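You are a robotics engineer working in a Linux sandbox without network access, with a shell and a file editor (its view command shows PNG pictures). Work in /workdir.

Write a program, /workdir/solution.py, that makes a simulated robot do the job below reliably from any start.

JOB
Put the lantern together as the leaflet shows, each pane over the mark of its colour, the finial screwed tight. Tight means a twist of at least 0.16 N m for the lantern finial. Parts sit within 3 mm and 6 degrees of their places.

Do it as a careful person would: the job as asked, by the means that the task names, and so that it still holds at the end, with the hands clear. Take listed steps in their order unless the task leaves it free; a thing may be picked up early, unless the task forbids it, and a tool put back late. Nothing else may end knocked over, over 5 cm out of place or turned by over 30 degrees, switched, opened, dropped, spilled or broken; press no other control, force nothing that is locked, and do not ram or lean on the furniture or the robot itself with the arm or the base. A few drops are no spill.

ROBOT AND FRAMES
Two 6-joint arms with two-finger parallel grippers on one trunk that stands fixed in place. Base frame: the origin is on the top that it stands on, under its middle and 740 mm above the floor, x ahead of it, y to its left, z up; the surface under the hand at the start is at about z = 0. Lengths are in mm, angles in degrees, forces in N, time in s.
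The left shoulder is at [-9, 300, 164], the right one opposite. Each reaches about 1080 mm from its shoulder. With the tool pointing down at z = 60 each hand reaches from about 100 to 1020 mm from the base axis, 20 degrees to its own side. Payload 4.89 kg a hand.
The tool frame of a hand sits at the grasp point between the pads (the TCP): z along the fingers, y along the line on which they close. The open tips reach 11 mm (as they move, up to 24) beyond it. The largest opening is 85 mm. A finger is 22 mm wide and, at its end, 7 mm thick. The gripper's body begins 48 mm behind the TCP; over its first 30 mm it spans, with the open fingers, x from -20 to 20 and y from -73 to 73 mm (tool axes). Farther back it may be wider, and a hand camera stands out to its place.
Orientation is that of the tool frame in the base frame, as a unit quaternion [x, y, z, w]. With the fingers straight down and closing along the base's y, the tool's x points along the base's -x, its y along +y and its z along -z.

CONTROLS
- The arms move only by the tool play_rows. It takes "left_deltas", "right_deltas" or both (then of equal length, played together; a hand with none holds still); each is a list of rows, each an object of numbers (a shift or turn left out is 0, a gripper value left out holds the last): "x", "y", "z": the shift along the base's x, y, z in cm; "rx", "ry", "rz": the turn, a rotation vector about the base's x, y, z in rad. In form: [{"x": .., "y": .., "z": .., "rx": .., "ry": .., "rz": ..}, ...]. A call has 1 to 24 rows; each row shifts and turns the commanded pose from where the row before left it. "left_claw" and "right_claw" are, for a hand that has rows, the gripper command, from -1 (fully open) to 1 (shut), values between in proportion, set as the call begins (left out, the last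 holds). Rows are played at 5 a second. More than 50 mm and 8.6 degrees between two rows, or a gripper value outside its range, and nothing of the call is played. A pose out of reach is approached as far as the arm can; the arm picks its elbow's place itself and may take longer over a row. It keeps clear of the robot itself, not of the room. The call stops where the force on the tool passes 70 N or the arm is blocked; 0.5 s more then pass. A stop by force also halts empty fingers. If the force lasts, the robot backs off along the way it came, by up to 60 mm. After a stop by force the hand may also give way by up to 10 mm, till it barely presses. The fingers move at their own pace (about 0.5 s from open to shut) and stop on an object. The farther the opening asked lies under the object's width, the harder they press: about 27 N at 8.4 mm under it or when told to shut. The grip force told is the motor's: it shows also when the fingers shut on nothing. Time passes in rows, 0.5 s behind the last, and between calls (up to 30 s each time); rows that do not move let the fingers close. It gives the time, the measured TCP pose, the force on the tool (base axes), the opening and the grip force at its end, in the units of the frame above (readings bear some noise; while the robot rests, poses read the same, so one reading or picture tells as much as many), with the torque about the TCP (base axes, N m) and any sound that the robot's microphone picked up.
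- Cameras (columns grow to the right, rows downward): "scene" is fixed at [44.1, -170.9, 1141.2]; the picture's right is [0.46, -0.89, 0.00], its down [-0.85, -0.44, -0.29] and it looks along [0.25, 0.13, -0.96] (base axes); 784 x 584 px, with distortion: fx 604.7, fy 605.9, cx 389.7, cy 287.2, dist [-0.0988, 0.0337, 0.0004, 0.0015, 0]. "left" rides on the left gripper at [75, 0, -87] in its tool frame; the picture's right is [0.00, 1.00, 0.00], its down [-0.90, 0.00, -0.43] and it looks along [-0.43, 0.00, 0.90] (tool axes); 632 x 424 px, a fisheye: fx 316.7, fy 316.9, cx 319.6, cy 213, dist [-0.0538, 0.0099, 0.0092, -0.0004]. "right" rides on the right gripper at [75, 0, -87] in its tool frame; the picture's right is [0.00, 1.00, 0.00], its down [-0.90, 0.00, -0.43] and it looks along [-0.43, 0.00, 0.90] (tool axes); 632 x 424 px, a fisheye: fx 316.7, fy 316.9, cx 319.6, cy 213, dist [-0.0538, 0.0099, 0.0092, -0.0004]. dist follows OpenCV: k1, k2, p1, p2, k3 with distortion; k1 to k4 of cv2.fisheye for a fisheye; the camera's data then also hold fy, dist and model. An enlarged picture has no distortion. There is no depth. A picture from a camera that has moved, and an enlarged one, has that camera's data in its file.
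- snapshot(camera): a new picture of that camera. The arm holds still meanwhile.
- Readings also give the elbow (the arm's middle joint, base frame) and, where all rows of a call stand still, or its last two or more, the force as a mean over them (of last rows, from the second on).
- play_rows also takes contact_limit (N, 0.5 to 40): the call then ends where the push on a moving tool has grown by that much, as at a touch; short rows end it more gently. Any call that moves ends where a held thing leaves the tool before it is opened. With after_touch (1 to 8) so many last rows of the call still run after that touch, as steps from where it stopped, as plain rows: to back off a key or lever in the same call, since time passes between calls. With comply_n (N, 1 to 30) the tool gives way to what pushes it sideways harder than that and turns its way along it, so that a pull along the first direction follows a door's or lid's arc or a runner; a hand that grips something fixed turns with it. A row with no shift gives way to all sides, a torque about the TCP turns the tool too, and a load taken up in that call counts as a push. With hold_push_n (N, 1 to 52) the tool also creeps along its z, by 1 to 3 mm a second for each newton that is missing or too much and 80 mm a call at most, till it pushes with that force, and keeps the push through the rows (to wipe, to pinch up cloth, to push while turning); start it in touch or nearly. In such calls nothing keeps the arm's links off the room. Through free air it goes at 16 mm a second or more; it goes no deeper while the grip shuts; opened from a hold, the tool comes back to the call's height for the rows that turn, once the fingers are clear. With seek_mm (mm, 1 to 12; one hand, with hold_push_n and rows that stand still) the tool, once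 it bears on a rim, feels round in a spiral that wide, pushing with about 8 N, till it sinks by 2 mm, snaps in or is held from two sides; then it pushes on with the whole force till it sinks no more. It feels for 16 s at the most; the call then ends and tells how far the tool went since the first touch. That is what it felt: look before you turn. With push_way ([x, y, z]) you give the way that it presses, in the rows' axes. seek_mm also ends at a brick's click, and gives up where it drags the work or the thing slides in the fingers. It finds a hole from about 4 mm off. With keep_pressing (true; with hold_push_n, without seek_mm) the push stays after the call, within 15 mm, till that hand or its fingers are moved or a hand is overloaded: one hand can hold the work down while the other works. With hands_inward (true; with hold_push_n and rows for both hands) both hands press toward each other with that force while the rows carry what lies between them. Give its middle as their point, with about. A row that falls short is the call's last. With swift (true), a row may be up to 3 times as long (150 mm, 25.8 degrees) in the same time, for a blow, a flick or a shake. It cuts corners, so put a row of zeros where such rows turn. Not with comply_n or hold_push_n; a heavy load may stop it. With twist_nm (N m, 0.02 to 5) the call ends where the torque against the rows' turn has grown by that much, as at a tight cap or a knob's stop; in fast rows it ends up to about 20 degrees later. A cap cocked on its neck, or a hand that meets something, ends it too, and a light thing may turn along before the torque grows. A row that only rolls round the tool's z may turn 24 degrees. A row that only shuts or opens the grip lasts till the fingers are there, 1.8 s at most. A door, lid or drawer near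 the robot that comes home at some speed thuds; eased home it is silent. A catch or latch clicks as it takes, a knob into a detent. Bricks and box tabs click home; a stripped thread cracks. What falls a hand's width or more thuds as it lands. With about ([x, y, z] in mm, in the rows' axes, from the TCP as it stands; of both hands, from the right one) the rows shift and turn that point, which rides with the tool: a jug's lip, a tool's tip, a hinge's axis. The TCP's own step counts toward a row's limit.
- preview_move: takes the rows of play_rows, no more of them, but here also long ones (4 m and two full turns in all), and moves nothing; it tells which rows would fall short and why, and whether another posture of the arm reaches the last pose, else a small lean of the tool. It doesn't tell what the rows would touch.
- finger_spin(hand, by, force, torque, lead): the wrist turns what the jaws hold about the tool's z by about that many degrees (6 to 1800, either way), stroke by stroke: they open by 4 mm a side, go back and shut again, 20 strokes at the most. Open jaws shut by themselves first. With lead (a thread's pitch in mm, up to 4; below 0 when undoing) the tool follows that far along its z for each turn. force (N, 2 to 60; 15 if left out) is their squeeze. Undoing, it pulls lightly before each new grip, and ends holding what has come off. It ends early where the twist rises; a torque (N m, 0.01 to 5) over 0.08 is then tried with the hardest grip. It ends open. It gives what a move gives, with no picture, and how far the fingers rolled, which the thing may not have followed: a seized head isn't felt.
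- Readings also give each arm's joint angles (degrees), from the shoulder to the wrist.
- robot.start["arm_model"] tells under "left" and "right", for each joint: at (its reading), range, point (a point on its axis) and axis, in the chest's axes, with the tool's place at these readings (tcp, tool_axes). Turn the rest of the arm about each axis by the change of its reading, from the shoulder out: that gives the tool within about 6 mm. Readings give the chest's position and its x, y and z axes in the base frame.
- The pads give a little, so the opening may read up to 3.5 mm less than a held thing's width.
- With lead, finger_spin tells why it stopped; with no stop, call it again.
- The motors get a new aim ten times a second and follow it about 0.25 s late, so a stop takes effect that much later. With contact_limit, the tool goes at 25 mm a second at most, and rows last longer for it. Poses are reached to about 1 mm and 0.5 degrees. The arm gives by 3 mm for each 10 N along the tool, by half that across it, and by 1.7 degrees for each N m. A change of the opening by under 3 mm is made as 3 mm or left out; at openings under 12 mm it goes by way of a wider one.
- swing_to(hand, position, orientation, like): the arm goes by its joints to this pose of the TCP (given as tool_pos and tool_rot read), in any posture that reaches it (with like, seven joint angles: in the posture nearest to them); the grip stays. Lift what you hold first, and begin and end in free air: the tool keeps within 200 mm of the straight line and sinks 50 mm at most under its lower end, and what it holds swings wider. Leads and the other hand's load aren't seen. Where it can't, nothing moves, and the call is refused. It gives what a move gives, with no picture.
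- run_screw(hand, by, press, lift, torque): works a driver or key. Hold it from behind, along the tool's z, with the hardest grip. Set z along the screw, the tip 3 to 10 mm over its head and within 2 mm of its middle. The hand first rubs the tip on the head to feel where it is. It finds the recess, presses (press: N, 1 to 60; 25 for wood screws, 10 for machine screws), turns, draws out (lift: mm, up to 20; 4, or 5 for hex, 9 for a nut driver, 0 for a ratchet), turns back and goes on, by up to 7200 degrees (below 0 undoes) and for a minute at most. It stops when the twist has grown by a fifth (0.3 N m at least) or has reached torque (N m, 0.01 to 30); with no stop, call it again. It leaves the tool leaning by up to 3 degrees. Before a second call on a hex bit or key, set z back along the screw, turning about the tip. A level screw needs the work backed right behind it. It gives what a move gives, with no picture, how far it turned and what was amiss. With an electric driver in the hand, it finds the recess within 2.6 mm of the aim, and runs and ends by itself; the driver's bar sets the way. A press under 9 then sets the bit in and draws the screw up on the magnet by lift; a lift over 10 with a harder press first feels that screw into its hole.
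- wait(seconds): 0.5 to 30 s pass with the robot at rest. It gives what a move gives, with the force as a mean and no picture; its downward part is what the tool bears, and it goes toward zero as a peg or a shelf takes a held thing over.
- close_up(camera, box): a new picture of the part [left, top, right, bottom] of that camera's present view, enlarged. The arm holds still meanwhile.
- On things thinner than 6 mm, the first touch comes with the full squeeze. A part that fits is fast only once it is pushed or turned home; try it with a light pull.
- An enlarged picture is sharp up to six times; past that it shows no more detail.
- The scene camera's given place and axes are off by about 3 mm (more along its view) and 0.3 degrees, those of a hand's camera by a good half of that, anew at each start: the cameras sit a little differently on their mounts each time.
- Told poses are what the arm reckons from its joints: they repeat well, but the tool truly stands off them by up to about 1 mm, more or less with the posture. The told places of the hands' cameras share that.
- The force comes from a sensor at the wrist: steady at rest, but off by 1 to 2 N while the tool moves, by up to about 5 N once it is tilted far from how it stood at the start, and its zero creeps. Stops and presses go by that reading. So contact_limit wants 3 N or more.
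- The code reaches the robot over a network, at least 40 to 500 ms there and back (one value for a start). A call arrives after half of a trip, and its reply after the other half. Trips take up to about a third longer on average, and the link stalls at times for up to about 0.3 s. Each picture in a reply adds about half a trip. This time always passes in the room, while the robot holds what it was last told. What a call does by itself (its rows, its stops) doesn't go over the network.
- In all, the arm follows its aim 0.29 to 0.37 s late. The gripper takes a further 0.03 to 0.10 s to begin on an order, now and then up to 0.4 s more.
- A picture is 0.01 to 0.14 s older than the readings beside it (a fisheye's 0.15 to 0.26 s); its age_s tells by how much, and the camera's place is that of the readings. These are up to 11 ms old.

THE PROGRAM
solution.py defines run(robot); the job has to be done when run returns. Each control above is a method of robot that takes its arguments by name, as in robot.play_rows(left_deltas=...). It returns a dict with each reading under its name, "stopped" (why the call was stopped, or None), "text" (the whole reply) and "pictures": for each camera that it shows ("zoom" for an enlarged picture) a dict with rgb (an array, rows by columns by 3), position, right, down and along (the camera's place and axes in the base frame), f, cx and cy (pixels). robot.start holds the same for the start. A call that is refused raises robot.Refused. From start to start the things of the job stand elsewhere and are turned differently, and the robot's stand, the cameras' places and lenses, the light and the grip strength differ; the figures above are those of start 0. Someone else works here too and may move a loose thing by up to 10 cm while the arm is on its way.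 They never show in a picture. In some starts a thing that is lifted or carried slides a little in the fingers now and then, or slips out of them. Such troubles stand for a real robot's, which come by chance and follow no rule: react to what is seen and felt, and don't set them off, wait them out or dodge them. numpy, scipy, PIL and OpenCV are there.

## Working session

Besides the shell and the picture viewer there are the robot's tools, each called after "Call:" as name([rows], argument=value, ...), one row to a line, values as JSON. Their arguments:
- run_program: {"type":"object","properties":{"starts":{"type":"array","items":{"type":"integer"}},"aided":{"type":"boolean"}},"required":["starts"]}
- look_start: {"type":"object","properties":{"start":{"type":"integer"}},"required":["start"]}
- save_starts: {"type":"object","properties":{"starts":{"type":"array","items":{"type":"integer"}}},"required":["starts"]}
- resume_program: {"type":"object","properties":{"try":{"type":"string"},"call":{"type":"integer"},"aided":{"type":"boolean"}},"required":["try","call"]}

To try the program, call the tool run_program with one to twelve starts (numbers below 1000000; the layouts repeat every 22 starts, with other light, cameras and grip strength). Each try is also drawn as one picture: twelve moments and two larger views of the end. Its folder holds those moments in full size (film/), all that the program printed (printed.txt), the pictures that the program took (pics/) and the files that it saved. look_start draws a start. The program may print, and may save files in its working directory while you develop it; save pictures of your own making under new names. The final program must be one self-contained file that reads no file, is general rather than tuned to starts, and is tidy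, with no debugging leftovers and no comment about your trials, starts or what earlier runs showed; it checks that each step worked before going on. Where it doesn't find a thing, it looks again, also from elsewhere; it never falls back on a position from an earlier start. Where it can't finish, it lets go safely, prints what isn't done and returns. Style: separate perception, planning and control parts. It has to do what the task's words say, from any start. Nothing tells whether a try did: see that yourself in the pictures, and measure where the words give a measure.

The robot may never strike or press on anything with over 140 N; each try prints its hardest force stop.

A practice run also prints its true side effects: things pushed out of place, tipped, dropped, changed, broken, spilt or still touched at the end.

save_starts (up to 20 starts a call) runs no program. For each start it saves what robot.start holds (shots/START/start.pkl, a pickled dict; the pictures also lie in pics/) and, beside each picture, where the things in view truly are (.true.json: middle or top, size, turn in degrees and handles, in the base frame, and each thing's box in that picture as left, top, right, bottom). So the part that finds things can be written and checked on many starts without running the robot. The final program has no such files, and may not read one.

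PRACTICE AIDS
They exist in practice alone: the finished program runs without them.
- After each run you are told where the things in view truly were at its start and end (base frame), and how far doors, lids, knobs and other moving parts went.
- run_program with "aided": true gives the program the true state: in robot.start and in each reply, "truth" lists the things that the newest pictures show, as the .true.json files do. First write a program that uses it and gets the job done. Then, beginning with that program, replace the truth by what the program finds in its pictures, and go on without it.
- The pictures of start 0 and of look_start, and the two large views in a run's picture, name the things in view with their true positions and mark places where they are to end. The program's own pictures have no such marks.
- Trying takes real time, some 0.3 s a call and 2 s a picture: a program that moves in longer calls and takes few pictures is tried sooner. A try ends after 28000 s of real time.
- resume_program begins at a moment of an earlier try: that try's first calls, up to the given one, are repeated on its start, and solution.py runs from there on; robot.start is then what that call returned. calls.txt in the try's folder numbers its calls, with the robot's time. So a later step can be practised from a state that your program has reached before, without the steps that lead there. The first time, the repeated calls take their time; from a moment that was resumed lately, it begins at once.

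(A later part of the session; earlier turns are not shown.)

```bash
cd /workdir; cat src/i_job.py
```

```text
# ============================================================================ the job: looking about

TALL_THINGS = [LEAFLET, ROOF, FRAME, RACK, RACK]
SMALL_THINGS = [DOME, CANDLE, FINIAL, CUP]
# Out and up, and how far the wrist is pitched, swung and rolled; none of them turns the shoulder.
OUTLOOKS = [(340, 450, 10, 0, 0), (400, 450, -25, 0, 0), (400, 450, 0, 0, 100), (400, 450, 0, 0, -100),
            (280, 560, -10, 25, 0), (280, 560, -10, -25, 0), (520, 400, -45, 0, 0)]
SPOTS = np.array([(x, y, 0) for y in (-280, -560, 0, 280, 560) for x in (200, 450)], float)


class Scout:
    """Takes the cameras to where they can see, and keeps the room up to date."""

    def __init__(self, eyes, mover, room):
        self.eyes, self.mover, self.room = eyes, mover, room

    def _outlooks(self):
        """Moves both hands from one high outlook to the next, and gives what they see."""
        for out, height, pitch, swing, roll in OUTLOOKS:
            moved = []
            for side, arm in self.room.arms.items():
                pan = self.mover.hands.joints(side)[0]
                if self.mover.try_to_go(side, arm.posture(pan, out, height) + (0, 0, 0, pitch, swing, roll or pan)):
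                    moved.append(side)
            yield [self.eyes.wide(side) for side in moved]

    def _looks(self, point, side=None, away=190):
        """Moves a hand, later the other one, from one viewpoint of a point to the next, and names it."""
        side = side or SIDES[int(point[1] < 0)]
        for hand in (side, other(side)):
            for posture in self.mover.planner().viewpoints(hand, point, away):
                if self.mover.try_to_go(hand, posture):
                    yield hand

    def _sweep(self, near=None):
        """Moves the hands all over the table, from a point outward, and gives what they see."""
        for spot in SPOTS if near is None else sorted([near, *SPOTS], key=lambda spot: np.linalg.norm(spot - near)):
            for side in itertools.islice(self._looks(spot, away=330), 2):
                yield [self.eyes.wide(side)]

    def _gather(self, kinds, round_of_views):
        """Looks until a thing of each of the kinds has been noted; tells which are still missing."""
        missing = list(kinds)
        for views in round_of_views:
            for kind in list(missing):
                if fit := self.eyes.discover(views, kind, kind.resting(*kind.rests[0])):
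                    missing.remove(kind)
                    self.room.things.append(thing := Thing(kind, fit.pose))
                    if kind is RACK:
                        self.room.things += map(Thing, PANES.values(), fit.pose @ RACK_SLOTS, [thing] * 4)
            if not missing:
                break
        return missing

    def survey(self):
        """Finds the things on the table, and how the cameras sit."""
        for side in SIDES:
            self.mover.rise(side)
        if missing := self._gather(TALL_THINGS, self._outlooks()):
            raise Stuck(f"the {missing[0].name} is not to be seen")
        self.room.outline_table()
        self.calibrate()
        for thing in self.room.all_of(RACK) + self.room.all_of(ROOF):
            self.inspect(thing, 2 if thing.kind is RACK else 1)
        self._gather(SMALL_THINGS, self._sweep())

    def calibrate(self):
        """Calibrates each camera that is not yet, and can get over the lantern."""
        mark = next((roof for roof in self.room.all_of(ROOF) if roof.fitted), self.room.all_of(FRAME)[0])
        for side in SIDES:
            fits = []
            for posture in () if side in self.eyes.corrections else self.mover.planner().viewpoints(side, mark.middle(), 150):
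                if self.mover.try_to_go(side, posture, opening=FULL_OPENING) and (fit := self._sight(side, mark)):
                    fits = [earlier for earlier in fits if distance(earlier.pose, fit.pose) < 12] + [fit]
                if len(fits) == 3:
                    self.eyes.corrections[side], pose = calibration(fits, self.eyes.screen([mark]) + mark.kind.core.at(fit.pose))
                    self.room.relocate(mark, pose)
                    break

    def _sight(self, side, thing):
        """Notes where a thing is, if the hand sees it from where it stands, in its place or moved."""
        fit = self.eyes.measure(side, thing)
        if not fit.good and fit.share > 0.25 and not thing.fitted:
            fit = self.eyes.discover([self.eyes.wide(side)], thing.kind, thing.pose, self.room.group(thing))
        if not (fit and fit.good):
            return None
        fit.pose = thing.kind.nearest_alike(fit.pose, thing.pose)
        self.room.relocate(thing, fit.pose)
        if thing.kind is RACK:
            self.eyes.read_rack(fit.view, thing)
        return fit

    def inspect(self, thing, times=1):
        """Measures a thing from close above, from that many sides."""
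        sights = (self._sight(side, thing) for side in itertools.islice(self._looks(thing.middle()), times + 3))
        return any(itertools.islice(filter(None, sights), times - 1, times))

    def locate(self, side, thing):
        """Measures a thing from where the hand is or, failing that, from elsewhere."""
        looks = itertools.chain([side], self._looks(thing.middle(), side))
        if any(self._sight(hand, thing) for hand in itertools.islice(looks, 6)):
            return
        if thing.kind in STEPS and not thing.fitted:
            self.room.lose(thing)
            raise Setback("it is not where it was")
        for without in () if thing.fitted else ([], self.room.group(thing)):
            for views in self._sweep(thing.middle()):
                if fit := self.eyes.discover(views, thing.kind, thing.pose, without):
                    self.room.relocate(thing, thing.kind.nearest_alike(fit.pose, thing.pose))
                    raise Setback(f"the {thing.kind.name} is not where it was")
        raise Stuck(f"the {thing.kind.name} is not to be found")

    def find(self, kind):
        """Searches until all parts of a kind are known: panes in the racks first, then wherever one may have fallen."""
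        def missing():
            return len(self.room.all_of(kind)) < STEPS.count(kind)

        near = self.room.lost_at
        racks = sorted(self.room.all_of(RACK), key=lambda rack: near is not None and np.linalg.norm(rack.middle() - near))
        for rack in racks if kind in PANES.values() else ():
            if missing():
                self.inspect(rack, 3)
        sweep = self._sweep(near)
        while missing():
            if (views := next(sweep, None)) is None:
                raise Stuck(f"a {kind.name} is not to be found")
            if fit := self.eyes.glimpse(views, kind):
                point = kind.middle(fit.pose)
                views = [self.eyes.close(side, point, max(kind.size) + 50) for side in itertools.islice(self._looks(point), 3)]
                if fit := self.eyes.study(views, kind, point):
                    self.room.things.append(Thing(kind, fit.pose))

    def confirm(self, side, thing):
        """Whether a part is seen to sit where it was put."""
        for hand in itertools.islice(itertools.chain([side], self._looks(thing.middle(), side)), 7):
            fit = self.eyes.confirm(hand, thing)
            *aside, up = thing.kind.middle(fit.pose) - thing.middle()
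            if fit.good and np.hypot(*aside) < 3 and abs(up) < 3 + 2 * thing.kind.blur and lean(fit.pose) < 5:
                return True
        return False


# ============================================================================ the job: fitting the parts

ATTEMPTS = 20    # moves and setbacks for one part
FINIAL_TORQUE = 0.24
SOCKET_PLAY = 6.0    # of the shut fingers in the frame's socket
MOST_SLIDE = 23.0    # of a part between the pads
FEELING_PATTERN = [HERE] + [turn("z", bearing) @ shift(out) @ turn("z", -bearing)
                            for out, first in ((1.8, 0), (3.1, 30)) for bearing in first + np.array([0, 180, 120, 300, 240, 60])]


class Fitter:
    """Takes the parts and puts them in their places."""

    def __init__(self, scout, mover, room):
        self.scout, self.mover, self.room = scout, mover, room
        self.hands, self.eyes = mover.hands, scout.eyes

    def make_room(self):
        """Drags the frame by its socket, as little as it takes, if it stands where a shoulder has to pass."""
        frame = self.room.all_of(FRAME)[0]
        for _ in range(4):
            if not (plan := self.mover.planner().frame_drag()):
                return
            hold, drag = plan
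            with contextlib.suppress(Setback):
                with self._fingering(frame, hold) as tool:
                    if not self.mover.feel(hold.side, tool):
                        self.mover.slide(hold.side, shift(*SOCKET_PLAY * unit(drag[:3, 3])) @ drag @ tool, 1.5)
                        self.room.relocate(frame, drag @ frame.pose)
                        self.mover.slide(hold.side, drag @ tool, 1.5)
                        self.mover.slide(hold.side, hold.lift @ drag @ tool)
                self.scout.locate(hold.side, frame)

    def _draw_out(self, thing, hold, drag):
        """Presses lightly on a part and drags it over the table."""
        with self._fingering(thing, hold) as tool:
            self.room.lose(thing)
            if self.mover.feel(hold.side, shift(z=-20) @ tool):
                self.mover.wipe(hold.side, drag @ self.hands.pose(hold.side))
                self.room.lost_at += drag[:3, 3]
                self.mover.slide(hold.side, hold.lift @ drag @ tool)

    @contextlib.contextmanager
    def _fingering(self, thing, hold):
        """Begins and ends over a thing, with the fingers shut in between; gives the tool's pose at the thing."""
        pose = self._approach(thing, hold, FULL_OPENING)
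        self.hands.grip(hold.side, 0)
        with self.mover.reaching(hold.side, hold.lift @ pose @ hold.grip):
            yield pose @ hold.grip
        self.hands.grip(hold.side, FULL_OPENING)

    def _approach(self, thing, hold, opening):
        """Brings a hand over a thing and measures it; gives its pose."""
        kind = thing.kind
        self.mover.go(hold, opening)
        self.scout.locate(hold.side, thing.carrier or thing)
        pose = kind.nearest_alike(thing.pose, hold.pose)
        if thing not in self.room.all_of(kind) or distance(pose, hold.pose) > 7 or angle_between(pose, hold.pose) > 10:
            raise Setback(f"the {kind.name} is not where it was")
        self._return_to(hold)
        return pose

    def _return_to(self, hold):
        now, above = self.hands.pose(hold.side), hold.lift @ hold.pose @ hold.grip
        if distance(now, above) > 5 or angle_between(now, above) > 5:
            self.mover.go(hold)

    def fit(self, kind):
        for _ in range(ATTEMPTS):
            try:
                if self.room.load is None:
                    self._fetch(kind)
                planner, onward = self.mover.planner(), not self.room.load.doubtful
                hold = planner.next_hold(onward) or planner.next_hold(not onward)
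                if hold is None:
                    raise Stuck(f"there is no place for the {kind.name}")
                self._place(hold)
                if hold.place.final:
                    return
            except Setback as setback:
                print(f"{kind.name}: {setback}")
        raise Stuck(f"the {kind.name} could not be fitted")

    def put_away(self):
        """Sets down what is still held."""
        for _ in range(3):
            with contextlib.suppress(Setback):
                if self.room.load and (hold := self.mover.planner().next_hold(onward=False)):
                    self._place(hold)

    def _free(self, kind):
        """Looks again at the parts of a kind that cannot be taken, and draws those on the table into the open."""
        self.mover.withdraw()
        for thing in self.room.loose(kind):
            self.scout.inspect(thing.carrier or thing)
            if not thing.carrier and (plan := self.mover.planner().part_drag(thing)):
                self._draw_out(thing, *plan)

    def _fetch(self, kind):
        self.scout.calibrate()
        self.scout.find(kind)
        move = self.mover.planner().first_move(self.room.loose(kind))
        if move is None:
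            self._free(kind)
            raise Setback("it could not be taken where it was")
        thing, hold = move
        side, width = hold.side, span(kind, hold.grip)
        pose = self._approach(thing, hold, hold.opening)
        with self.mover.reaching(side, hold.lift @ pose @ hold.grip):
            if self.mover.feel(side, pose @ hold.grip) and distance(self.hands.pose(side), pose @ hold.grip) > 3:
                raise Setback("the fingers met something on the way down")
            if not max(1.0, width - 5) < self.hands.grip(side, 0) < width + 4:
                self.hands.grip(side, hold.opening)
                raise Setback("the fingers did not close on it")
            error = untwist(inverse(pose @ hold.grip) @ self.hands.pose(side))
            self.room.take(side, thing, hold.grip @ twist(error * (1, 0, 1, 0, 1, 0)))

    def _grip_as_seen(self):
        """The grip on the held part; a pane that is held by its faces is seen edge-on, which tells too little."""
        load = self.room.load
        fit = load.width > 10 and self.eyes.in_hand()
        return inverse(fit.pose) @ self.hands.pose(load.side) if fit and fit.good else load.grip

    def _place(self, hold):
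        load = self.room.load
        side, thing, pose = load.side, load.thing, hold.pose
        handling = HANDLING[thing.kind]
        self.mover.go(hold)
        if base := self.room.all_of(handling.base)[0] if hold.place.final else hold.place.carrier:
            on_base = inverse(base.pose) @ pose
            self.scout.locate(side, base)
            pose = base.pose @ on_base
            if distance(pose, hold.pose) > 5 or angle_between(pose, hold.pose) > 5:
                raise Setback(f"the {base.kind.name} is not where it was")
            self._return_to(hold)
        screwed = hold.place.final and thing.kind is FINIAL
        rest, grip = shift(z=THREAD_LENGTH * screwed) @ pose, self._grip_as_seen()
        guide = handling.guide if hold.place.final else SLOT_DEPTH if base else 0.0
        with self.mover.reaching(side, hold.lift @ pose @ grip):
            self.mover.feel(side, shift(z=guide + MOST_SLIDE) @ rest @ grip)
            self._seat(side, rest, grip, guide)
            if screwed:
                self._screw()
            self.hands.grip(side, load.width + NARROW_LEEWAY)
            self.room.let_go(pose, hold.place.carrier)
        if hold.place.final and not self.scout.confirm(side, thing):
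            self.room.lose(thing)
            raise Setback("it is not seen in its place")
        if base and not hold.place.final:
            self.scout.inspect(base, 2)
        elif not base and (load.doubtful or thing.kind is DOME and lean(pose) > 5):
            self.room.lose(thing)    # it may have toppled

    def _seat(self, side, rest, grip, guide):
        """Lowers the held part into its guide, feeling about for it where the part lands on the rim."""
        inside_guide = min(guide - 2.2, MOST_SLIDE) if guide else MOST_SLIDE
        for count, offset in enumerate(FEELING_PATTERN):
            if count:
                self.mover.hop(side, offset @ rest @ grip)
            if self.mover.sink(side, offset @ rest @ grip, guide) < inside_guide:
                return
            if count % 6 == 0:
                grip = self._grip_as_seen()
                if (self.hands.pose(side) @ inverse(grip))[2, 3] - rest[2, 3] < inside_guide:
                    return
        self.room.load.doubtful = True
        raise Setback("it does not go home")

    def _screw(self):
        side = self.room.load.side
        for _ in range(5):
            if self.hands.spin(side, 900, FINIAL_TORQUE):
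                return
        raise Stuck("the finial does not get tight")


def run(robot):
    hands, room = Hands(robot), Room(robot.start)
    mover = Mover(hands, room)
    scout = Scout(Eyes(robot, hands, room), mover, room)
    fitter = Fitter(scout, mover, room)
    to_do = list(STEPS)
    try:
        scout.survey()
        fitter.make_room()
        while to_do:
            fitter.fit(to_do[0])
            del to_do[0]
    except Exception as trouble:
        print(f"Stopped: {trouble!r}. Not fitted: {', '.join(kind.name for kind in to_do)}.")
    for tidy_up in (fitter.put_away, mover.withdraw):
            tidy_up()
```

```bash
cd /workdir; cat src/g_plan.py src/h_control.py
```

```text
# ============================================================================ planning: grips and moves

GRIP_TILTS = (0, 15, 30, 40, 45, 50, 60, 75, 90, 105, 120, 135, 180)    # of the hand against the part's axis
EDGE_TILTS = (40, 50, 70, 90)
NARROW_LEEWAY, WIDE_LEEWAY = 9.0, 26.0    # how much wider than a part the fingers open, at least and where there is room
HALF_FINGER = 11.0


def grips(kind):
    """The ways to hold a part, as poses of the tool in the part's frame."""
    handling = HANDLING[kind]
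    for tilt, flip in itertools.product(GRIP_TILTS, (0, 180)):
        pinch = (kind.size[1] - handling.pinch if tilt > 120 and kind is CUP else handling.pinch) * UP
        slants = {pitch: np.radians(pitch - tilt) for pitch, _ in kind.rests if abs(pitch - tilt) <= handling.slant}
        depths = [(carry(kind.resting(pitch, 0), [pinch])[0, 2] - 2 - HALF_FINGER * abs(np.sin(slant))) / np.cos(slant)
                  for pitch, slant in slants.items()]
        if depths:
            yield (shift(*pinch) @ turn("y", -tilt) @ FINGERS_DOWN @ turn("z", flip)
                   @ shift(z=min(*depths, 10.0) - finger_reach(handling.width)))
    for tilt, flip in itertools.product(EDGE_TILTS, (0, 180)) if kind in PANES.values() else ():
        corner = turn("z", -90) @ shift(3.5, 0, 75)    # of the finger tips: a little beyond the pane's far face
        yield (corner @ turn("y", -tilt) @ shift(-HALF_FINGER) @ FINGERS_DOWN @ turn("z", flip)
               @ shift(z=-finger_reach(kind.size[0])))


@dataclass(eq=False)
class Place:
    """Where a thing may rest, in any of several poses."""
    poses: np.ndarray
    carrier: Thing = None
    cost: float = 0.0

    @property
    def final(self):
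        return self.carrier is not None and self.carrier.kind is FRAME


@dataclass(eq=False)
class Hold:
    """How a hand holds a thing at a place, and the straight way out from there."""
    side: str
    grip: np.ndarray
    place: Place
    pose: np.ndarray
    lift: np.ndarray
    postures: np.ndarray
    opening: float
    cost: float


class Planner:
    """Plans for the room and the arms as they are at one moment."""

    def __init__(self, room, postures):
        self.room, self.postures = room, postures
        self.pans = {side: room.pans(side, postures[side][0]) for side in SIDES}
        self.parkings = functools.cache(self._parkings)

    def _parkings(self, side):
        """Postures in which an arm can wait: the present one, then others from its own side inward."""
        now, (low, high) = self.postures[side], self.pans[side]
        low, high = min(max(low, -75), high), max(min(high, 75), low)
        options = np.array([self.room.arms[side].posture(pan, out, height)
                            for pan in np.linspace(low, high, int((high - low) / 15) + 2)
                            for out, height in ((380, 380), (270, 520), (460, 640), (180, 640))])
        options[:, 5] = np.clip(now[5], -90, 90)
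        return [now, *options[self.room.clearance(side, options) > 0]]

    def homes(self, side):
        """Postures to withdraw to, the best first."""
        return sorted(self.parkings(side)[1:], key=lambda parking: np.abs(parking - (-20, -15, 98, 0, 0, 0))[:3].sum())

    def other_can_yield(self, side, postures):
        return any(self.room.from_other(side, postures, parking).min() > 0 for parking in self.parkings(other(side)))

    def journey(self, side, goal, onward=()):
        """A way for the other arm to step aside, and one to the goal, from which the onward postures are free."""
        here, (there, *parkings) = self.postures[side], self.parkings(other(side))
        needed, passed = np.vstack([goal, *onward]), np.linspace(here, goal, 12)

        def merit(parking):
            spare = [min(self.room.from_other(side, postures, parking).min(), 150) for postures in (needed, passed)]
            return sum(spare) - 0.2 * np.abs(parking - there).max()

        for parking in [there, *sorted(parkings, key=merit, reverse=True)[:10]]:
            if self.room.from_other(side, needed, parking).min() > 0:
                way = self.room.route(side, here, goal, parking)
                if way is not None:
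                    aside = way[:0] if parking is there else self.room.route(other(side), there, parking, here)
                    if aside is not None:
                        return aside, way
        return None

    def _reachable(self, side, postures, hand=None, solids=None):
        low, high = self.pans[side]
        within = (postures[..., :1] >= low) & (postures[..., :1] <= high)
        return self.room.clearance(side, np.where(within, postures, np.nan), hand, solids)

    def viewpoints(self, side, point, away):
        """Postures that show the point to a hand from that far away, each unlike the ones before."""
        load = self.room.load
        back = shift(-100 if load and load.side == side and load.thing.kind is ROOF else 0, 0, -away)
        for slant in (0, 30, 55):
            tools = np.array([shift(*point) @ turn("z", yaw) @ turn("y", slant) @ FINGERS_DOWN @ turn("z", roll) @ back
                              for yaw in range(0, 360, 30) for roll in ((0, 90, 180, 270) if slant else (0,))])
            postures = self.room.arms[side].joints(tools)
            usable = [k for k in np.flatnonzero(self._reachable(side, postures) > 0) if self.other_can_yield(side, postures[[k]])]
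            chosen = sorted(usable, key=lambda k: np.abs(postures[k] - self.postures[side]).max())[:1]
            while len(chosen) < min(3, len(usable)):
                chosen.append(max(usable, key=lambda k: angle_between(tools[chosen], tools[k]).min()))
            yield from postures[chosen]

    def hold(self, thing, place, side, grip):
        """The best way for a hand to have the thing at a place with that grip, or None."""
        kind, handling, arm = thing.kind, HANDLING[thing.kind], self.room.arms[side]
        poses = place.poses[180 - lean(place.poses @ grip) < (handling.tilt if place.final else handling.slant) + 4]
        if not len(poses):
            return None
        tools, width = poses @ grip, span(kind, grip)
        solids, body = self.room.solids(without=[thing]), kind.solids.at(poses[0])
        around = self.room.solids(without=[thing, *self.room.all_of(LEAFLET)])
        top = (around if place.final else around + body).top(kind.middle(poses[0]), 110)
        lifts = np.tile(max(70.0, top + 22 - body.rims()[:, 2].min()) * UP, (len(poses), 1))
        if lean(tools).min() < 175 and not place.final and not by_edges(kind, grip):
            lifts = np.vstack([lifts, tools[:, :3, 2] * lifts[:, 2:] / tools[:, 2:3, 2]])
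            poses, tools = np.vstack([poses, poses]), np.vstack([tools, tools])
        lines = twist(np.pad(np.linspace(0 * lifts, lifts, 4).reshape(-1, 3), ((0, 0), (0, 3)))).reshape(4, -1, 4, 4) @ tools
        postures, hand = arm.joints(lines), hand_balls(width + NARROW_LEEWAY)
        hand[:, 2] -= 4 * by_edges(kind, grip)    # there the tips may touch what the pane lies on
        spare = self._reachable(side, postures, hand, solids).min(0)
        openings = width + np.clip(NARROW_LEEWAY + 2 * spare - 4, NARROW_LEEWAY, WIDE_LEEWAY)
        holds = []
        for k in np.flatnonzero((spare > 0) & (np.ptp(postures[..., 5], axis=0) < 90)):
            hidden = not place.final and solids.hide(kind.middle(poses[k])[None], carry(lines[-1, k], [HAND_CAMERA]))[0]
            across = max(0.0, -arm.side * tools[k, 1, 3])
            cost = (0.6 * (180 - lean(tools[k])) + across / 30 + np.hypot(*lifts[k, :2]) / 40 + 15 * hidden - min(spare[k], 18)
                    + 15 * arm.strain(postures[:, k]).max() + np.abs(postures[-1, k] - self.postures[side]).max() / 60)
            holds.append(Hold(side, grip, place, poses[k], shift(*lifts[k]), postures[:, k], openings[k], cost))
        holds.sort(key=lambda hold: hold.cost)
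        return next((hold for hold in holds if self.other_can_yield(side, hold.postures)), None)

    def _open_spots(self, thing):
        """Points on the table with room for a part, and what each costs; the cheapest first."""
        points = spread(np.arange(150, 700, 20), np.arange(-700, 700, 20), [15])
        points = points[self.room.table.find_simplex(points[:, :2]) >= 0]
        free = np.minimum((self.room.solids(without=[thing]) + self.room.trunk).distance(points) - max(thing.kind.size) / 2, 100)
        from_bases = np.array([np.linalg.norm(points[:, :2] - arm.base[:2], axis=1) for arm in self.room.arms.values()])
        costs = (100 - free) / 4 + np.abs(from_bases - 480).min(0) / 20 + np.linalg.norm(points - thing.middle(), axis=1) / 60
        order = [k for k in costs.argsort() if free[k] >= 25]
        return points[order], costs[order]

    def _first_drag(self, thing, height, tilts, drags):
        """A hold with the finger tips at a height over a thing's middle, and the first drag that it can follow; or None."""
        tips = inverse(thing.pose) @ shift(*thing.middle()[:2], height)
        options = [tips @ turn("z", yaw) @ turn("y", tilt) @ FINGERS_DOWN @ shift(z=-finger_reach(0))
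                   for yaw in range(0, 360, 45) for tilt in tilts]
        holds = [self.hold(thing, Place(thing.pose[None]), side, grip) for side in SIDES for grip in options]
        for drag, hold in itertools.product(drags, sorted(filter(None, holds), key=lambda hold: hold.cost)[:6]):
            if self.hold(thing, Place((drag @ thing.pose)[None]), hold.side, hold.grip):
                return hold, drag
        return None

    def frame_drag(self):
        """If the frame stands where a shoulder has to pass: a hold in its socket, and the shortest drag that clears it."""
        def shoulder_gap(drag):
            return min(self.room.shoulder_gaps(side, ALL_PANS, frame.solids().at(drag)).min() for side in SIDES)

        frame = self.room.all_of(FRAME)[0]
        if shoulder_gap(HERE) > 0:
            return None
        others = self.room.solids(without=[frame]) + self.room.trunk
        drags = [shift(length * np.cos(bearing), length * np.sin(bearing))
                 for length in range(10, 40, 5) for bearing in np.radians(range(0, 360, 10))]
        drags = [drag for drag in drags if shoulder_gap(drag) > 6 and others.distance(frame.solids().at(drag).rims()).min() > 12]
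        return self._first_drag(frame, HANDLING[FRAME].pinch, (0,), drags)

    def part_drag(self, thing):
        """For a part that cannot be taken where it lies: a hold on top of it, and a drag into the open; or None."""
        others, outline = self.room.solids(without=[thing]) + self.room.trunk, carry(thing.pose, thing.kind.edges.points[::9])
        least = min(others.distance(outline).min(), 5) - 2
        ways = (self._open_spots(thing)[0] - thing.middle()) * (1, 1, 0)
        drags = [shift(*way) for way in ways if 30 < np.linalg.norm(way) < 160
                 and others.distance(outline + np.linspace(0, way, 12)[:, None]).min() > least]
        return self._first_drag(thing, outline[:, 2].max(), (0, -25, 25), drags)

    def seats(self, kind):
        """The free places for a part in the lantern."""
        handling, frame = HANDLING[kind], self.room.all_of(FRAME)[0]
        base = self.room.all_of(handling.base)[0].pose @ shift(z=handling.seat)
        if kind not in PANES.values():
            return [Place(kind.alike(base), frame)]
        grooves = [base @ turn("z", 45 * k) @ shift(GROOVE_APOTHEM) @ turn("z", 90)
                   for k, colour in enumerate(MARK_COLOURS) if PANES[colour] is kind]
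        return [Place(kind.alike(groove), frame) for groove in grooves if not self.room.pane_in(groove)]

    def stopovers(self, thing):
        """Places where a part can be set down, to be taken anew in another way or by the other hand."""
        kind = thing.kind
        stances = [turn("z", yaw) @ kind.resting(pitch, spin)
                   for pitch, spin in kind.rests if 0 < pitch <= 90 for yaw in range(0, int(kind.period) or 360, 30)]
        places = []
        if kind in PANES.values():
            places += [Place(kind.alike(slot), rack) for rack in self.room.all_of(RACK)
                       for slot in rack.pose @ RACK_SLOTS if not self.room.pane_in(slot)]
        else:
            stances.insert(0, HERE)
        spots = []
        for point, cost in zip(*self._open_spots(thing)):
            if len(spots) < 8 and all(np.linalg.norm(point - spot) >= 90 for spot in spots):
                spots.append(point)
                places += [Place(kind.alike(shift(*point[:2]) @ stance), cost=cost) for stance in stances]
        return places

    def _mover(self, thing):
        """A function that gives the cheapest single move of the thing from a place to one of some others."""
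        options = list(grips(thing.kind))
        hold = functools.cache(lambda place, side, k: self.hold(thing, place, side, options[k]))

        def cheapest(origin, targets):
            moves = [(source.cost + target.cost + place.cost, source)
                     for side in SIDES for k in range(len(options)) for place in targets
                     if (target := hold(place, side, k)) and (source := hold(origin, side, k))]
            return min(moves, key=lambda move: move[0], default=None)
        return cheapest

    def _stages(self, thing, cheapest):
        """The seats, then the places one move away from those, and so on."""
        stage, rest = self.seats(thing.kind), None
        while stage:
            yield stage
            rest = self.stopovers(thing) if rest is None else rest
            moves = {place: move for place in rest if (move := cheapest(place, stage))}
            for place, move in moves.items():
                place.cost += move[0]
            rest = [place for place in rest if place not in moves]
            stage = sorted(moves, key=lambda place: place.cost)

    def first_move(self, things):
        """The first of the fewest moves that fit one of the things: that thing and the hold to take it with; or None."""
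        movers = [self._mover(thing) for thing in things]
        origins = [Place(thing.kind.alike(thing.pose)) for thing in things]
        for stages in itertools.zip_longest(*map(self._stages, things, movers), fillvalue=[]):
            moves = [(move[0], thing, move[1]) for thing, cheapest, origin, stage in zip(things, movers, origins, stages)
                     if (move := cheapest(origin, stage))]
            if moves:
                return min(moves, key=lambda move: move[0])[1:]
        return None

    def next_hold(self, onward=True):
        """Where best to bring the thing in the hand: on towards its seat, or just down; or None."""
        load = self.room.load
        stages = self._stages(load.thing, self._mover(load.thing)) if onward else [self.stopovers(load.thing)]
        for stage in stages:
            holds = [hold for place in stage if (hold := self.hold(load.thing, place, load.side, load.grip))]
            if holds:
                return min(holds, key=lambda hold: hold.cost + hold.place.cost)
        return None


# ============================================================================ control

REAR_PAN = 45.0    # from there on the shoulder is behind its own base, where nothing stands
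FOLDED = (-45, 65, 20, 90, 0)    # the other joints, with the hand high over the base
LIGHT_PUSH, FIRM_PUSH = 5.0, 12.0    # N


class Setback(Exception):
    """A step that did not go as planned and is worth another attempt."""


class Stuck(Exception):
    """A step that cannot be carried out as things stand."""


class Hands:
    """The robot's controls, in poses instead of rows."""

    def __init__(self, robot):
        self.robot = robot
        self.reading = robot.start

    def pose(self, side):
        pose = shift(*self.reading[f"{side}_tool_pos"])
        pose[:3, :3] = Rotation.from_quat(self.reading[f"{side}_tool_rot"]).as_matrix()
        return pose

    def joints(self, side):
        return np.delete(np.array(self.reading[f"{side}_joint angles"], float), 2)

    def opening(self, side):
        return float(self.reading[f"{side}_width"])

    def _play(self, side, rows, opening=None, **options):
        if opening is not None:
            options[f"{side}_claw"] = float(np.clip(1 - opening / 42.5, -1, 1))
        self.reading = self.robot.play_rows(**{f"{side}_deltas": rows}, **options)
        return self.reading["stopped"]

    def follow(self, side, poses, opening=None, **options):
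        """Takes the tool through the poses and tells why it was stopped, if it was."""
        for batch in np.array_split(poses, (len(poses) + 19) // 20):
            now = self.pose(side)
            batch = np.concatenate([now[None], blend(now, batch[0], 48.0, 8.4), batch[1:]])
            shifts = np.diff(batch[:, :3, 3], axis=0) / 10
            turns = Rotation.from_matrix(batch[1:, :3, :3] @ np.swapaxes(batch[:-1, :3, :3], 1, 2)).as_rotvec()
            rows = [dict(zip(("x", "y", "z", "rx", "ry", "rz"), map(float, row))) for row in np.hstack([shifts, turns])]
            if stopped := self._play(side, (rows + [{}, {}])[:24], opening, **options):
                return stopped
        return None

    def move(self, side, goal, step=20.0, **options):
        return self.follow(side, blend(self.pose(side), goal, step), **options)

    def swing(self, side, pose, joints):
        """Goes to a pose by the joints, into the posture nearest to the given one."""
        self.reading = self.robot.swing_to(hand=side, position=pose[:3, 3].tolist(), like=np.insert(joints, 2, 0.0).tolist(),
                                           orientation=Rotation.from_matrix(pose[:3, :3]).as_quat().tolist())
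        return self.reading["stopped"]

    def grip(self, side, opening):
        self._play(side, [{}] * 4, opening)
        return self.opening(side)

    def spin(self, side, degrees, torque):
        """Screws what is between the fingers in, or out; tells whether the torque was reached."""
        self.reading = self.robot.finger_spin(hand=side, by=degrees, force=15, torque=torque,
                                              lead=float(np.sign(degrees)) * THREAD_PITCH)
        return "torque asked" in (self.reading["stopped"] or "")


class Mover:
    """Moves the arms along planned ways, and notices when a held part is lost."""

    def __init__(self, hands, room):
        self.hands, self.room = hands, room

    def planner(self):
        return Planner(self.room, {side: self.hands.joints(side) for side in SIDES})

    def check(self, stopped):
        load = self.room.load
        if load and self.hands.opening(load.side) < max(1.0, load.width - 8):
            self.room.let_go(self.hands.pose(load.side) @ inverse(load.grip))
            self.room.lose(load.thing)
            raise Setback("it slipped out of the fingers")
        if stopped:
            raise Setback(stopped)

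    def try_to_go(self, side, goal, onward=(), opening=None):
        """Brings an arm into a posture, if there is a way, with the other arm clear of the onward ones too."""
        if opening is not None:
            self.room.hands[side] = hand_balls(opening)
        journey = self.planner().journey(side, goal, onward)
        if journey is None:
            return False
        aside, way = journey
        if len(aside):
            self.check(self.hands.follow(other(side), self.room.arms[other(side)].poses(aside)))
        self.check(self.hands.follow(side, self.room.arms[side].poses(way), opening))
        return True

    def rise(self, side):
        """Lifts a hand over everything; an arm that is bent over backwards comes up and to the front."""
        arm, now, pose = self.room.arms[side], self.hands.joints(side), self.hands.pose(side)
        if np.abs(arm.joints(pose) - now).max() < 10:
            self.try_to_go(side, arm.joints(shift(z=max(0, 370 - pose[2, 3])) @ pose))
            return
        pan = min(now[0], REAR_PAN)
        for joints in np.array([(now[0], *FOLDED), (pan, *FOLDED), arm.posture(pan, 250, 520)]):
            self.check(self.hands.swing(side, arm.poses(joints), joints))

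    def go(self, hold, opening=None):
        """Brings a hand to the upper end of a hold's straight way."""
        for _ in range(2):
            if self.try_to_go(hold.side, hold.postures[-1], hold.postures, opening):
                return
            self.withdraw()
        raise Setback("there is no free way")

    def withdraw(self):
        for side in sorted(SIDES, key=lambda side: -self.hands.joints(side)[0]):
            any(self.try_to_go(side, home) for home in self.planner().homes(side)[:4])

    def slide(self, side, goal, step=15.0):
        self.check(self.hands.move(side, goal, step))

    def wipe(self, side, goal):
        """Moves level to the goal, pressing lightly on what is under the fingers."""
        self.check(self.hands.move(side, goal, 4.0, hold_push_n=LIGHT_PUSH, push_way=[0, 0, -1]))

    def feel(self, side, goal, step=3.0, push=LIGHT_PUSH):
        """Moves gently towards the goal and tells whether something was touched on the way."""
        stopped = self.hands.move(side, goal, step, contact_limit=push)
        touched = "as much as was asked" in (stopped or "")
        self.check(None if touched else stopped)
        return touched

    def sink(self, side, goal, guide):
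        """Lowers a held part until it rests, more firmly if it binds in its guide; tells how far above the goal it is."""
        aim, height, push = shift(z=-3) @ goal, np.inf, LIGHT_PUSH
        while True:
            touched, before = self.feel(side, aim, 1.1, push), height
            now = self.hands.pose(side)
            height = now[2, 3] - goal[2, 3]
            stalled = height > before - 1.5
            if not touched or height < 1.5 or stalled and (push == FIRM_PUSH or not 4 < height < guide - 3):
                return height
            aim, push = shift(z=-3 - height) @ now, FIRM_PUSH if stalled else push

    def hop(self, side, goal):
        """Lifts a part off a rim and brings it over the goal, just as high."""
        raised = shift(z=3) @ self.hands.pose(side)
        self.slide(side, raised)
        self.feel(side, shift(z=raised[2, 3] - goal[2, 3]) @ goal, 1.0)

    @contextlib.contextmanager
    def reaching(self, side, above):
        """Begins at a pose and goes straight back to it, whatever happens below."""
        self.slide(side, above)
        try:
            yield
        finally:
            self.slide(side, above)
```

```bash
cd /workdir; cat src/e_arm.py src/f_room.py
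```

```text
# ============================================================================ planning: the arms

FINGERS_DOWN = np.diag([-1.0, 1.0, -1.0, 1.0])
FULL_OPENING = 85.0
HAND_CAMERA = (75.0, 0.0, -87.0)


def finger_reach(opening):
    """How far the finger tips reach beyond the TCP."""
    return np.sqrt(57.5 ** 2 - (opening / 2 - 5.5) ** 2) - 33.0


def hand_balls(opening):
    """Balls (x, y, z, radius) in the tool frame that fill the hand."""
    tip, pad = finger_reach(opening), opening / 2
    balls = [(0, 0, z, 42) for z in (-285, -242, -200, -160)]
    balls += [(0, 0, -122, 39), (83, 0, -101, 22), (55, 0, -118, 12), (-42, 0, -103, 27), (0, 0, -70, 24)]
    for side in (-1, 1):
        balls += [(x, side * (pad + 3.5), tip - 4, 4) for x in (-7, 7)]
        balls += [(x, side * (pad + 6), tip - z, 7) for x in (-4.5, 4.5) for z in (13, 24, 35)]
        balls += [(0, side * (pad + 16), tip - 50, 16), (0, side * (pad / 2 + 35), -58, 16), (0, side * 55, -80, 17)]
    return np.array(balls, float)


def hand_outline(opening):
    """Balls that cover the whole hand in the pictures of its camera."""
    links = [(x, side * y, z, radius) for side in (-1, 1) for x, y, z, radius in (
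        (6, opening / 2 + 12, finger_reach(opening) - 49, 17), (8, opening / 4 + 42, -64, 13),
        (8, opening / 4 + 12, -56, 17), (8, 20, -73, 20))]
    return np.vstack([hand_balls(opening), links])


class Arm:
    """Closed-form kinematics of one arm, elbow up, and the balls that fill its links."""

    UPPER, FORE, OFFSET, WRIST, TOOL = 425.0, 392.0, 134.0, 100.0, 242.0

    def __init__(self, model, chest):
        self.base = np.array(model["point"][0]) + chest
        self.side = np.sign(self.base[1])
        self.limits = np.delete(np.array(model["range"]), 2, axis=0)

    def _plane(self, first_joint):
        bearing = np.radians(-self.side * first_joint)
        ahead = np.stack([np.cos(bearing), np.sin(bearing), 0 * bearing], -1)
        return ahead, self.side * np.cross(ahead, UP)

    def joints(self, poses):
        """The joint angles for tool poses; NaN where a pose is out of reach."""
        tool_x, tool_z = poses[..., :3, 0], poses[..., :3, 2]
        wrist = poses[..., :3, 3] - self.TOOL * tool_z - self.base
        with np.errstate(invalid="ignore"):
            out = np.sqrt(wrist[..., 0] ** 2 + wrist[..., 1] ** 2 - self.OFFSET ** 2)
            pan = -self.side * np.arctan2(wrist[..., 1], wrist[..., 0]) - np.arctan2(self.OFFSET, out)
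            ahead, inward = self._plane(np.degrees(pan))
            link = unit(self.side * np.cross(inward, tool_z))
            link_out, link_up = (link * ahead).sum(-1), link[..., 2]
            r, z = out - self.WRIST * link_out, wrist[..., 2] - self.WRIST * link_up
            elbow = np.arccos((r * r + z * z - self.UPPER ** 2 - self.FORE ** 2) / (2 * self.UPPER * self.FORE))
            lift = np.arctan2(r, z) - np.arctan2(self.FORE * np.sin(elbow), self.UPPER + self.FORE * np.cos(elbow))
            pitch = lift + elbow + np.arctan2(link_up, link_out)
            swing = np.arccos(np.clip((tool_z * inward).sum(-1), -1.0, 1.0))
            roll = np.arctan2(self.side * (tool_x * np.cross(tool_z, link)).sum(-1), -(tool_x * link).sum(-1))
        middle = self.limits.mean(1)
        return wrap(np.degrees(np.stack([pan, lift, elbow, pitch, swing, roll], -1)) - middle) + middle

    def _chain(self, joints):
        ahead, inward = self._plane(joints[..., 0])
        _, lift, elbow, pitch, swing, roll = np.moveaxis(np.radians(joints), -1, 0)[..., None]
        upper = self.UPPER * (np.sin(lift) * ahead + np.cos(lift) * UP)
        fore = self.FORE * (np.sin(lift + elbow) * ahead + np.cos(lift + elbow) * UP)
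        link = np.cos(pitch - lift - elbow) * ahead + np.sin(pitch - lift - elbow) * UP
        tool_z = np.cos(swing) * inward + np.sin(swing) * self.side * np.cross(link, inward)
        tool_x = -np.cos(roll) * link + np.sin(roll) * self.side * np.cross(tool_z, link)
        poses = np.zeros(joints.shape[:-1] + (4, 4))
        poses[..., :3, :3] = np.stack([tool_x, np.cross(tool_z, tool_x), tool_z], -1)
        poses[..., :3, 3] = self.base + upper + fore + self.OFFSET * inward + self.WRIST * link + self.TOOL * tool_z
        poses[..., 3, 3] = 1.0
        return poses, np.stack([upper, fore, inward, link], -2)

    def poses(self, joints):
        return self._chain(joints)[0]

    def posture(self, pan, out, height):
        """Fingers down, that far out and high, with the first joint at pan and the last at zero."""
        joints = self.joints(shift(self.base[0] + out, self.base[1] - self.side * self.OFFSET, height) @ FINGERS_DOWN)
        return np.r_[pan, joints[1:]]

    @staticmethod
    def strain(joints):
        """How near the elbow and the wrist are to the ends of their ranges."""
        return ((joints[..., [2, 4, 5]] - (84, 90, 0)) ** 2 / np.square((72, 68, 171))) ** 3 @ np.ones(3)

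    # Shares of the upper arm and forearm, mm inward, mm along the wrist link, radius.
    LINK_BALLS = np.array(
        [(0, 0, w, 0, r) for w, r in ((0, 60), (45, 60), (90, 62), (134, 86), (158, 62))]
        + [(s, 0, 138, 0, 54) for s in np.linspace(0.15, 0.88, 7)]
        + [(1, 0, w, 0, 60) for w in (0, 50, 100, 155)]
        + [(1, s, 7, 0, 42) for s in np.linspace(0.15, 0.9, 7)]
        + [(1, 1, w, 0, 43) for w in (-10, 35, 80)]
        + [(1, 1, 134, a, 43) for a in (-15, 40)], float)

    def balls(self, joints, hand):
        """Centres and radii of the balls of the links, then of the given balls of the hand."""
        poses, vectors = self._chain(joints)
        centres = np.concatenate([self.base + self.LINK_BALLS[:, :4] @ vectors, carry(poses, hand[:, :3])], -2)
        return centres, np.r_[self.LINK_BALLS[:, 4], hand[:, 3]]


# ============================================================================ planning: ways through the room

SIDES = ("left", "right")
WALL_X = 740.0
JOINT_MARGIN = 4.0
ALL_PANS = np.arange(-170.0, 171.0, 2.0)


def other(side):
    return SIDES[1 - SIDES.index(side)]


def gap_between(centres, radii, other_centres, other_radii):
    """The narrowest gap between two sets of balls."""
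    squares = ((centres ** 2).sum(-1)[..., None] + (other_centres ** 2).sum(-1)[..., None, :]
               - 2 * centres @ np.swapaxes(other_centres, -1, -2))
    return (np.sqrt(np.maximum(squares, 0.0)) - radii[:, None] - other_radii).min((-1, -2))


@dataclass
class Load:
    side: str
    thing: Thing
    grip: np.ndarray
    doubtful: bool = False    # it may sit askew in the fingers

    @property
    def width(self):
        return span(self.thing.kind, self.grip)


class Room:
    """Everything that the arms have to keep clear of, and ways that do so."""

    SHOULDER, UPPER_ARM, FOREARM = 5, 12, 23    # where these end among an arm's balls

    def __init__(self, start):
        chest = np.array(start["chest position"])
        self.arms = {side: Arm(start["arm_model"][side], chest) for side in SIDES}
        self.hands = dict.fromkeys(SIDES, hand_balls(FULL_OPENING))    # with what they carry
        self.things, self.load = [], None
        self.lost_at = None    # where a part was last known to be
        self.table = None    # the part of it that things were seen to stand on, once the tall ones are known
        self.trunk = (Solids.cylinder(HERE, 50, (0, 90)) + Solids.box(HERE, (-120, 64), (-31, 31), (80, 112))
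                      + Solids.cylinder(shift(-20, 0, 100) @ turn("y", -12.8), 26, (0, 690))
                      + Solids.box(HERE, (-210, -60), (-70, 70), (750, 1100)))
        for arm in self.arms.values():
            foot = shift(*arm.base[:2])
            self.trunk += Solids.cylinder(foot, 76, (0, 60)) + Solids.cylinder(foot, 61, (0, 232))

    def all_of(self, kind):
        return [thing for thing in self.things if thing.kind is kind]

    def loose(self, kind):
        return [thing for thing in self.all_of(kind) if not thing.fitted]

    def solids(self, without=()):
        return sum((thing.solids() for thing in self.things if thing not in without), Solids())

    def outline_table(self):
        feet = [thing.solids().rims()[:, :2] for thing in self.things] + [self.trunk.poses[self.trunk.rounds, :2, 3]]
        self.table = Delaunay(np.vstack(feet))

    def group(self, thing):
        """A thing with all that it carries or is carried by."""
        carrier = thing.carrier or thing
        return [member for member in self.things if carrier in (member, member.carrier)]

    def relocate(self, thing, pose):
        change = pose @ inverse(thing.pose)
        for member in self.group(thing):
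            member.pose = change @ member.pose

    def pane_in(self, slot):
        panes = (thing for thing in self.things if thing.kind in PANES.values() and thing.carrier)
        return next((pane for pane in panes if distance(pane.pose, slot) < 22), None)

    def take(self, side, thing, grip):
        self.things.remove(thing)
        self.load, thing.carrier = Load(side, thing, grip), None
        rims = carry(inverse(grip), thing.kind.solids.rims())
        self.hands[side] = np.vstack([hand_balls(self.load.width), np.pad(rims, ((0, 0), (0, 1)), constant_values=2)])

    def let_go(self, pose, carrier=None):
        """Notes that the hand is empty, and where it has left its load."""
        load, self.load = self.load, None
        self.hands[load.side] = hand_balls(load.width + NARROW_LEEWAY)
        load.thing.pose, load.thing.carrier = pose, carrier
        self.things.append(load.thing)

    def lose(self, thing):
        self.things.remove(thing)
        self.lost_at = thing.middle() * (1, 1, 0)

    def clearance(self, side, joints, hand=None, solids=None):
        """For each posture, the room to spare from things, the table and the robot's own body."""
        arm = self.arms[side]
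        usable = ((joints > arm.limits[:, 0] + JOINT_MARGIN) & (joints < arm.limits[:, 1] - JOINT_MARGIN)).all(-1)
        usable &= (joints[..., 2] > 12) & (joints[..., 2] < 156) & (np.abs(joints[..., 4] - 90) < 68)
        spare = np.full(usable.shape, -np.inf)
        if not usable.any():
            return spare
        centres, radii = arm.balls(joints[usable], self.hands[side] if hand is None else hand)
        margins = np.full(len(radii), 1.5)
        margins[:self.FOREARM] = 8
        margins[:self.SHOULDER] = 0
        gaps = (solids or self.solids()).distance(centres) - margins
        gaps = np.minimum(gaps, np.minimum(WALL_X - centres[..., 0], centres[..., 2] + np.where(radii > 10, -4, 30)))
        far = slice(self.SHOULDER, None)
        gaps[:, far] = np.minimum(gaps[:, far], self.trunk.distance(centres[:, far]) - 11)
        own = gap_between(centres[:, :self.UPPER_ARM], radii[:self.UPPER_ARM], centres[:, self.FOREARM:], radii[self.FOREARM:])
        spare[usable] = np.minimum((gaps - radii).min(1), own - 28)
        return spare

    def from_other(self, side, joints, other_joints):
        """For each posture, the room to spare from the other arm in the given posture."""
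        return gap_between(*self.arms[side].balls(joints, self.hands[side]),
                           *self.arms[other(side)].balls(other_joints, self.hands[other(side)])) - 25

    def shoulder_gaps(self, side, pans, solids):
        """For each angle of the first joint, the room between the shoulder and the solids."""
        centres, radii = self.arms[side].balls(np.outer(pans, np.eye(6)[0]), self.hands[side])
        return (solids.distance(centres[:, :self.SHOULDER]) - radii[:self.SHOULDER]).min(1)

    def pans(self, side, now):
        """The range that the first joint can turn through before the shoulder meets a thing."""
        if self.table is None:
            return now, now
        gaps = self.shoulder_gaps(side, np.r_[now, ALL_PANS], self.solids())
        blocked = ALL_PANS[gaps[1:] < min(gaps[0], 0.0)]
        return blocked[blocked < now].max(initial=-160.0) + 2, blocked[blocked > now].min(initial=160.0) - 2

    def _swing(self, side, start, goal):
        """The postures along a move by the joints, at most one row apart."""
        poses = self.arms[side].poses(np.linspace(start, goal, 21))
        rows = np.maximum(distance(poses[:-1], poses[1:]) / 40, angle_between(poses[:-1], poses[1:]) / 7.4) + 1e-6
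        along = np.r_[0.0, np.cumsum(rows)]
        share = np.interp(np.linspace(0, along[-1], int(np.ceil(along[-1])) + 1), along, np.linspace(0, 1, 21))
        return start + share[:, None] * (goal - start)

    def _detours(self, side, start, goal):
        """Lists of postures to pass between two others, the short ways first."""
        arm = self.arms[side]
        ends = arm.poses(np.array([start, goal]))
        yield []
        for height in ends[:, 2, 3].max() + np.array([0, 40, 90, 160, 250]):
            raised = ends.copy()
            raised[:, 2, 3] = height
            yield list(arm.joints(raised))
        for height, out in itertools.product((330, 450, 580), (400, 280, 560)):
            raised = ends.copy()
            raised[:, 2, 3] = np.maximum(np.minimum(raised[:, 2, 3] + 100, height), raised[:, 2, 3])
            first, last = arm.joints(raised)
            drawn_in = arm.posture(0, out, height)
            yield [first] + [np.r_[end[0], drawn_in[1:5], end[5]] for end in (first, last)] + [last]
            yield [np.r_[end[0], drawn_in[1:5], end[5]] for end in (start, goal)]

    def route(self, side, start, goal, other_joints):
        """Postures that lead from start to goal clear of everything, or None."""
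        def spare(joints):
            return np.minimum(self.clearance(side, joints, solids=solids), self.from_other(side, joints, other_joints))

        solids = self.solids()
        at_start, at_goal = spare(np.array([start, goal]))
        if not at_goal > min(at_start - 2, 0):
            return None
        fallback = None
        for vias in self._detours(side, start, goal):
            corners = [start, *vias, goal]
            if np.isnan(corners).any():
                continue
            way = np.concatenate([self._swing(side, a, b)[1:] for a, b in zip(corners, corners[1:])
                                  if np.abs(a - b).max() > 0.2] or [goal[None]])
            fine = np.stack([(np.vstack([start, way[:-1]]) + way) / 2, way], 1).reshape(-1, 6)
            count = np.arange(len(fine))
            room = spare(fine)
            if (room > np.minimum(20, np.minimum(at_start + 3 * count, at_goal + 3 * count[::-1]) - 2)).all():
                return way
            merit = np.minimum(room, 20).mean()
            if room.min() > min(at_start, at_goal, 2) - 2 and (fallback is None or merit > fallback[0] + 1):
                fallback = merit, way
        return fallback and fallback[1]
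```

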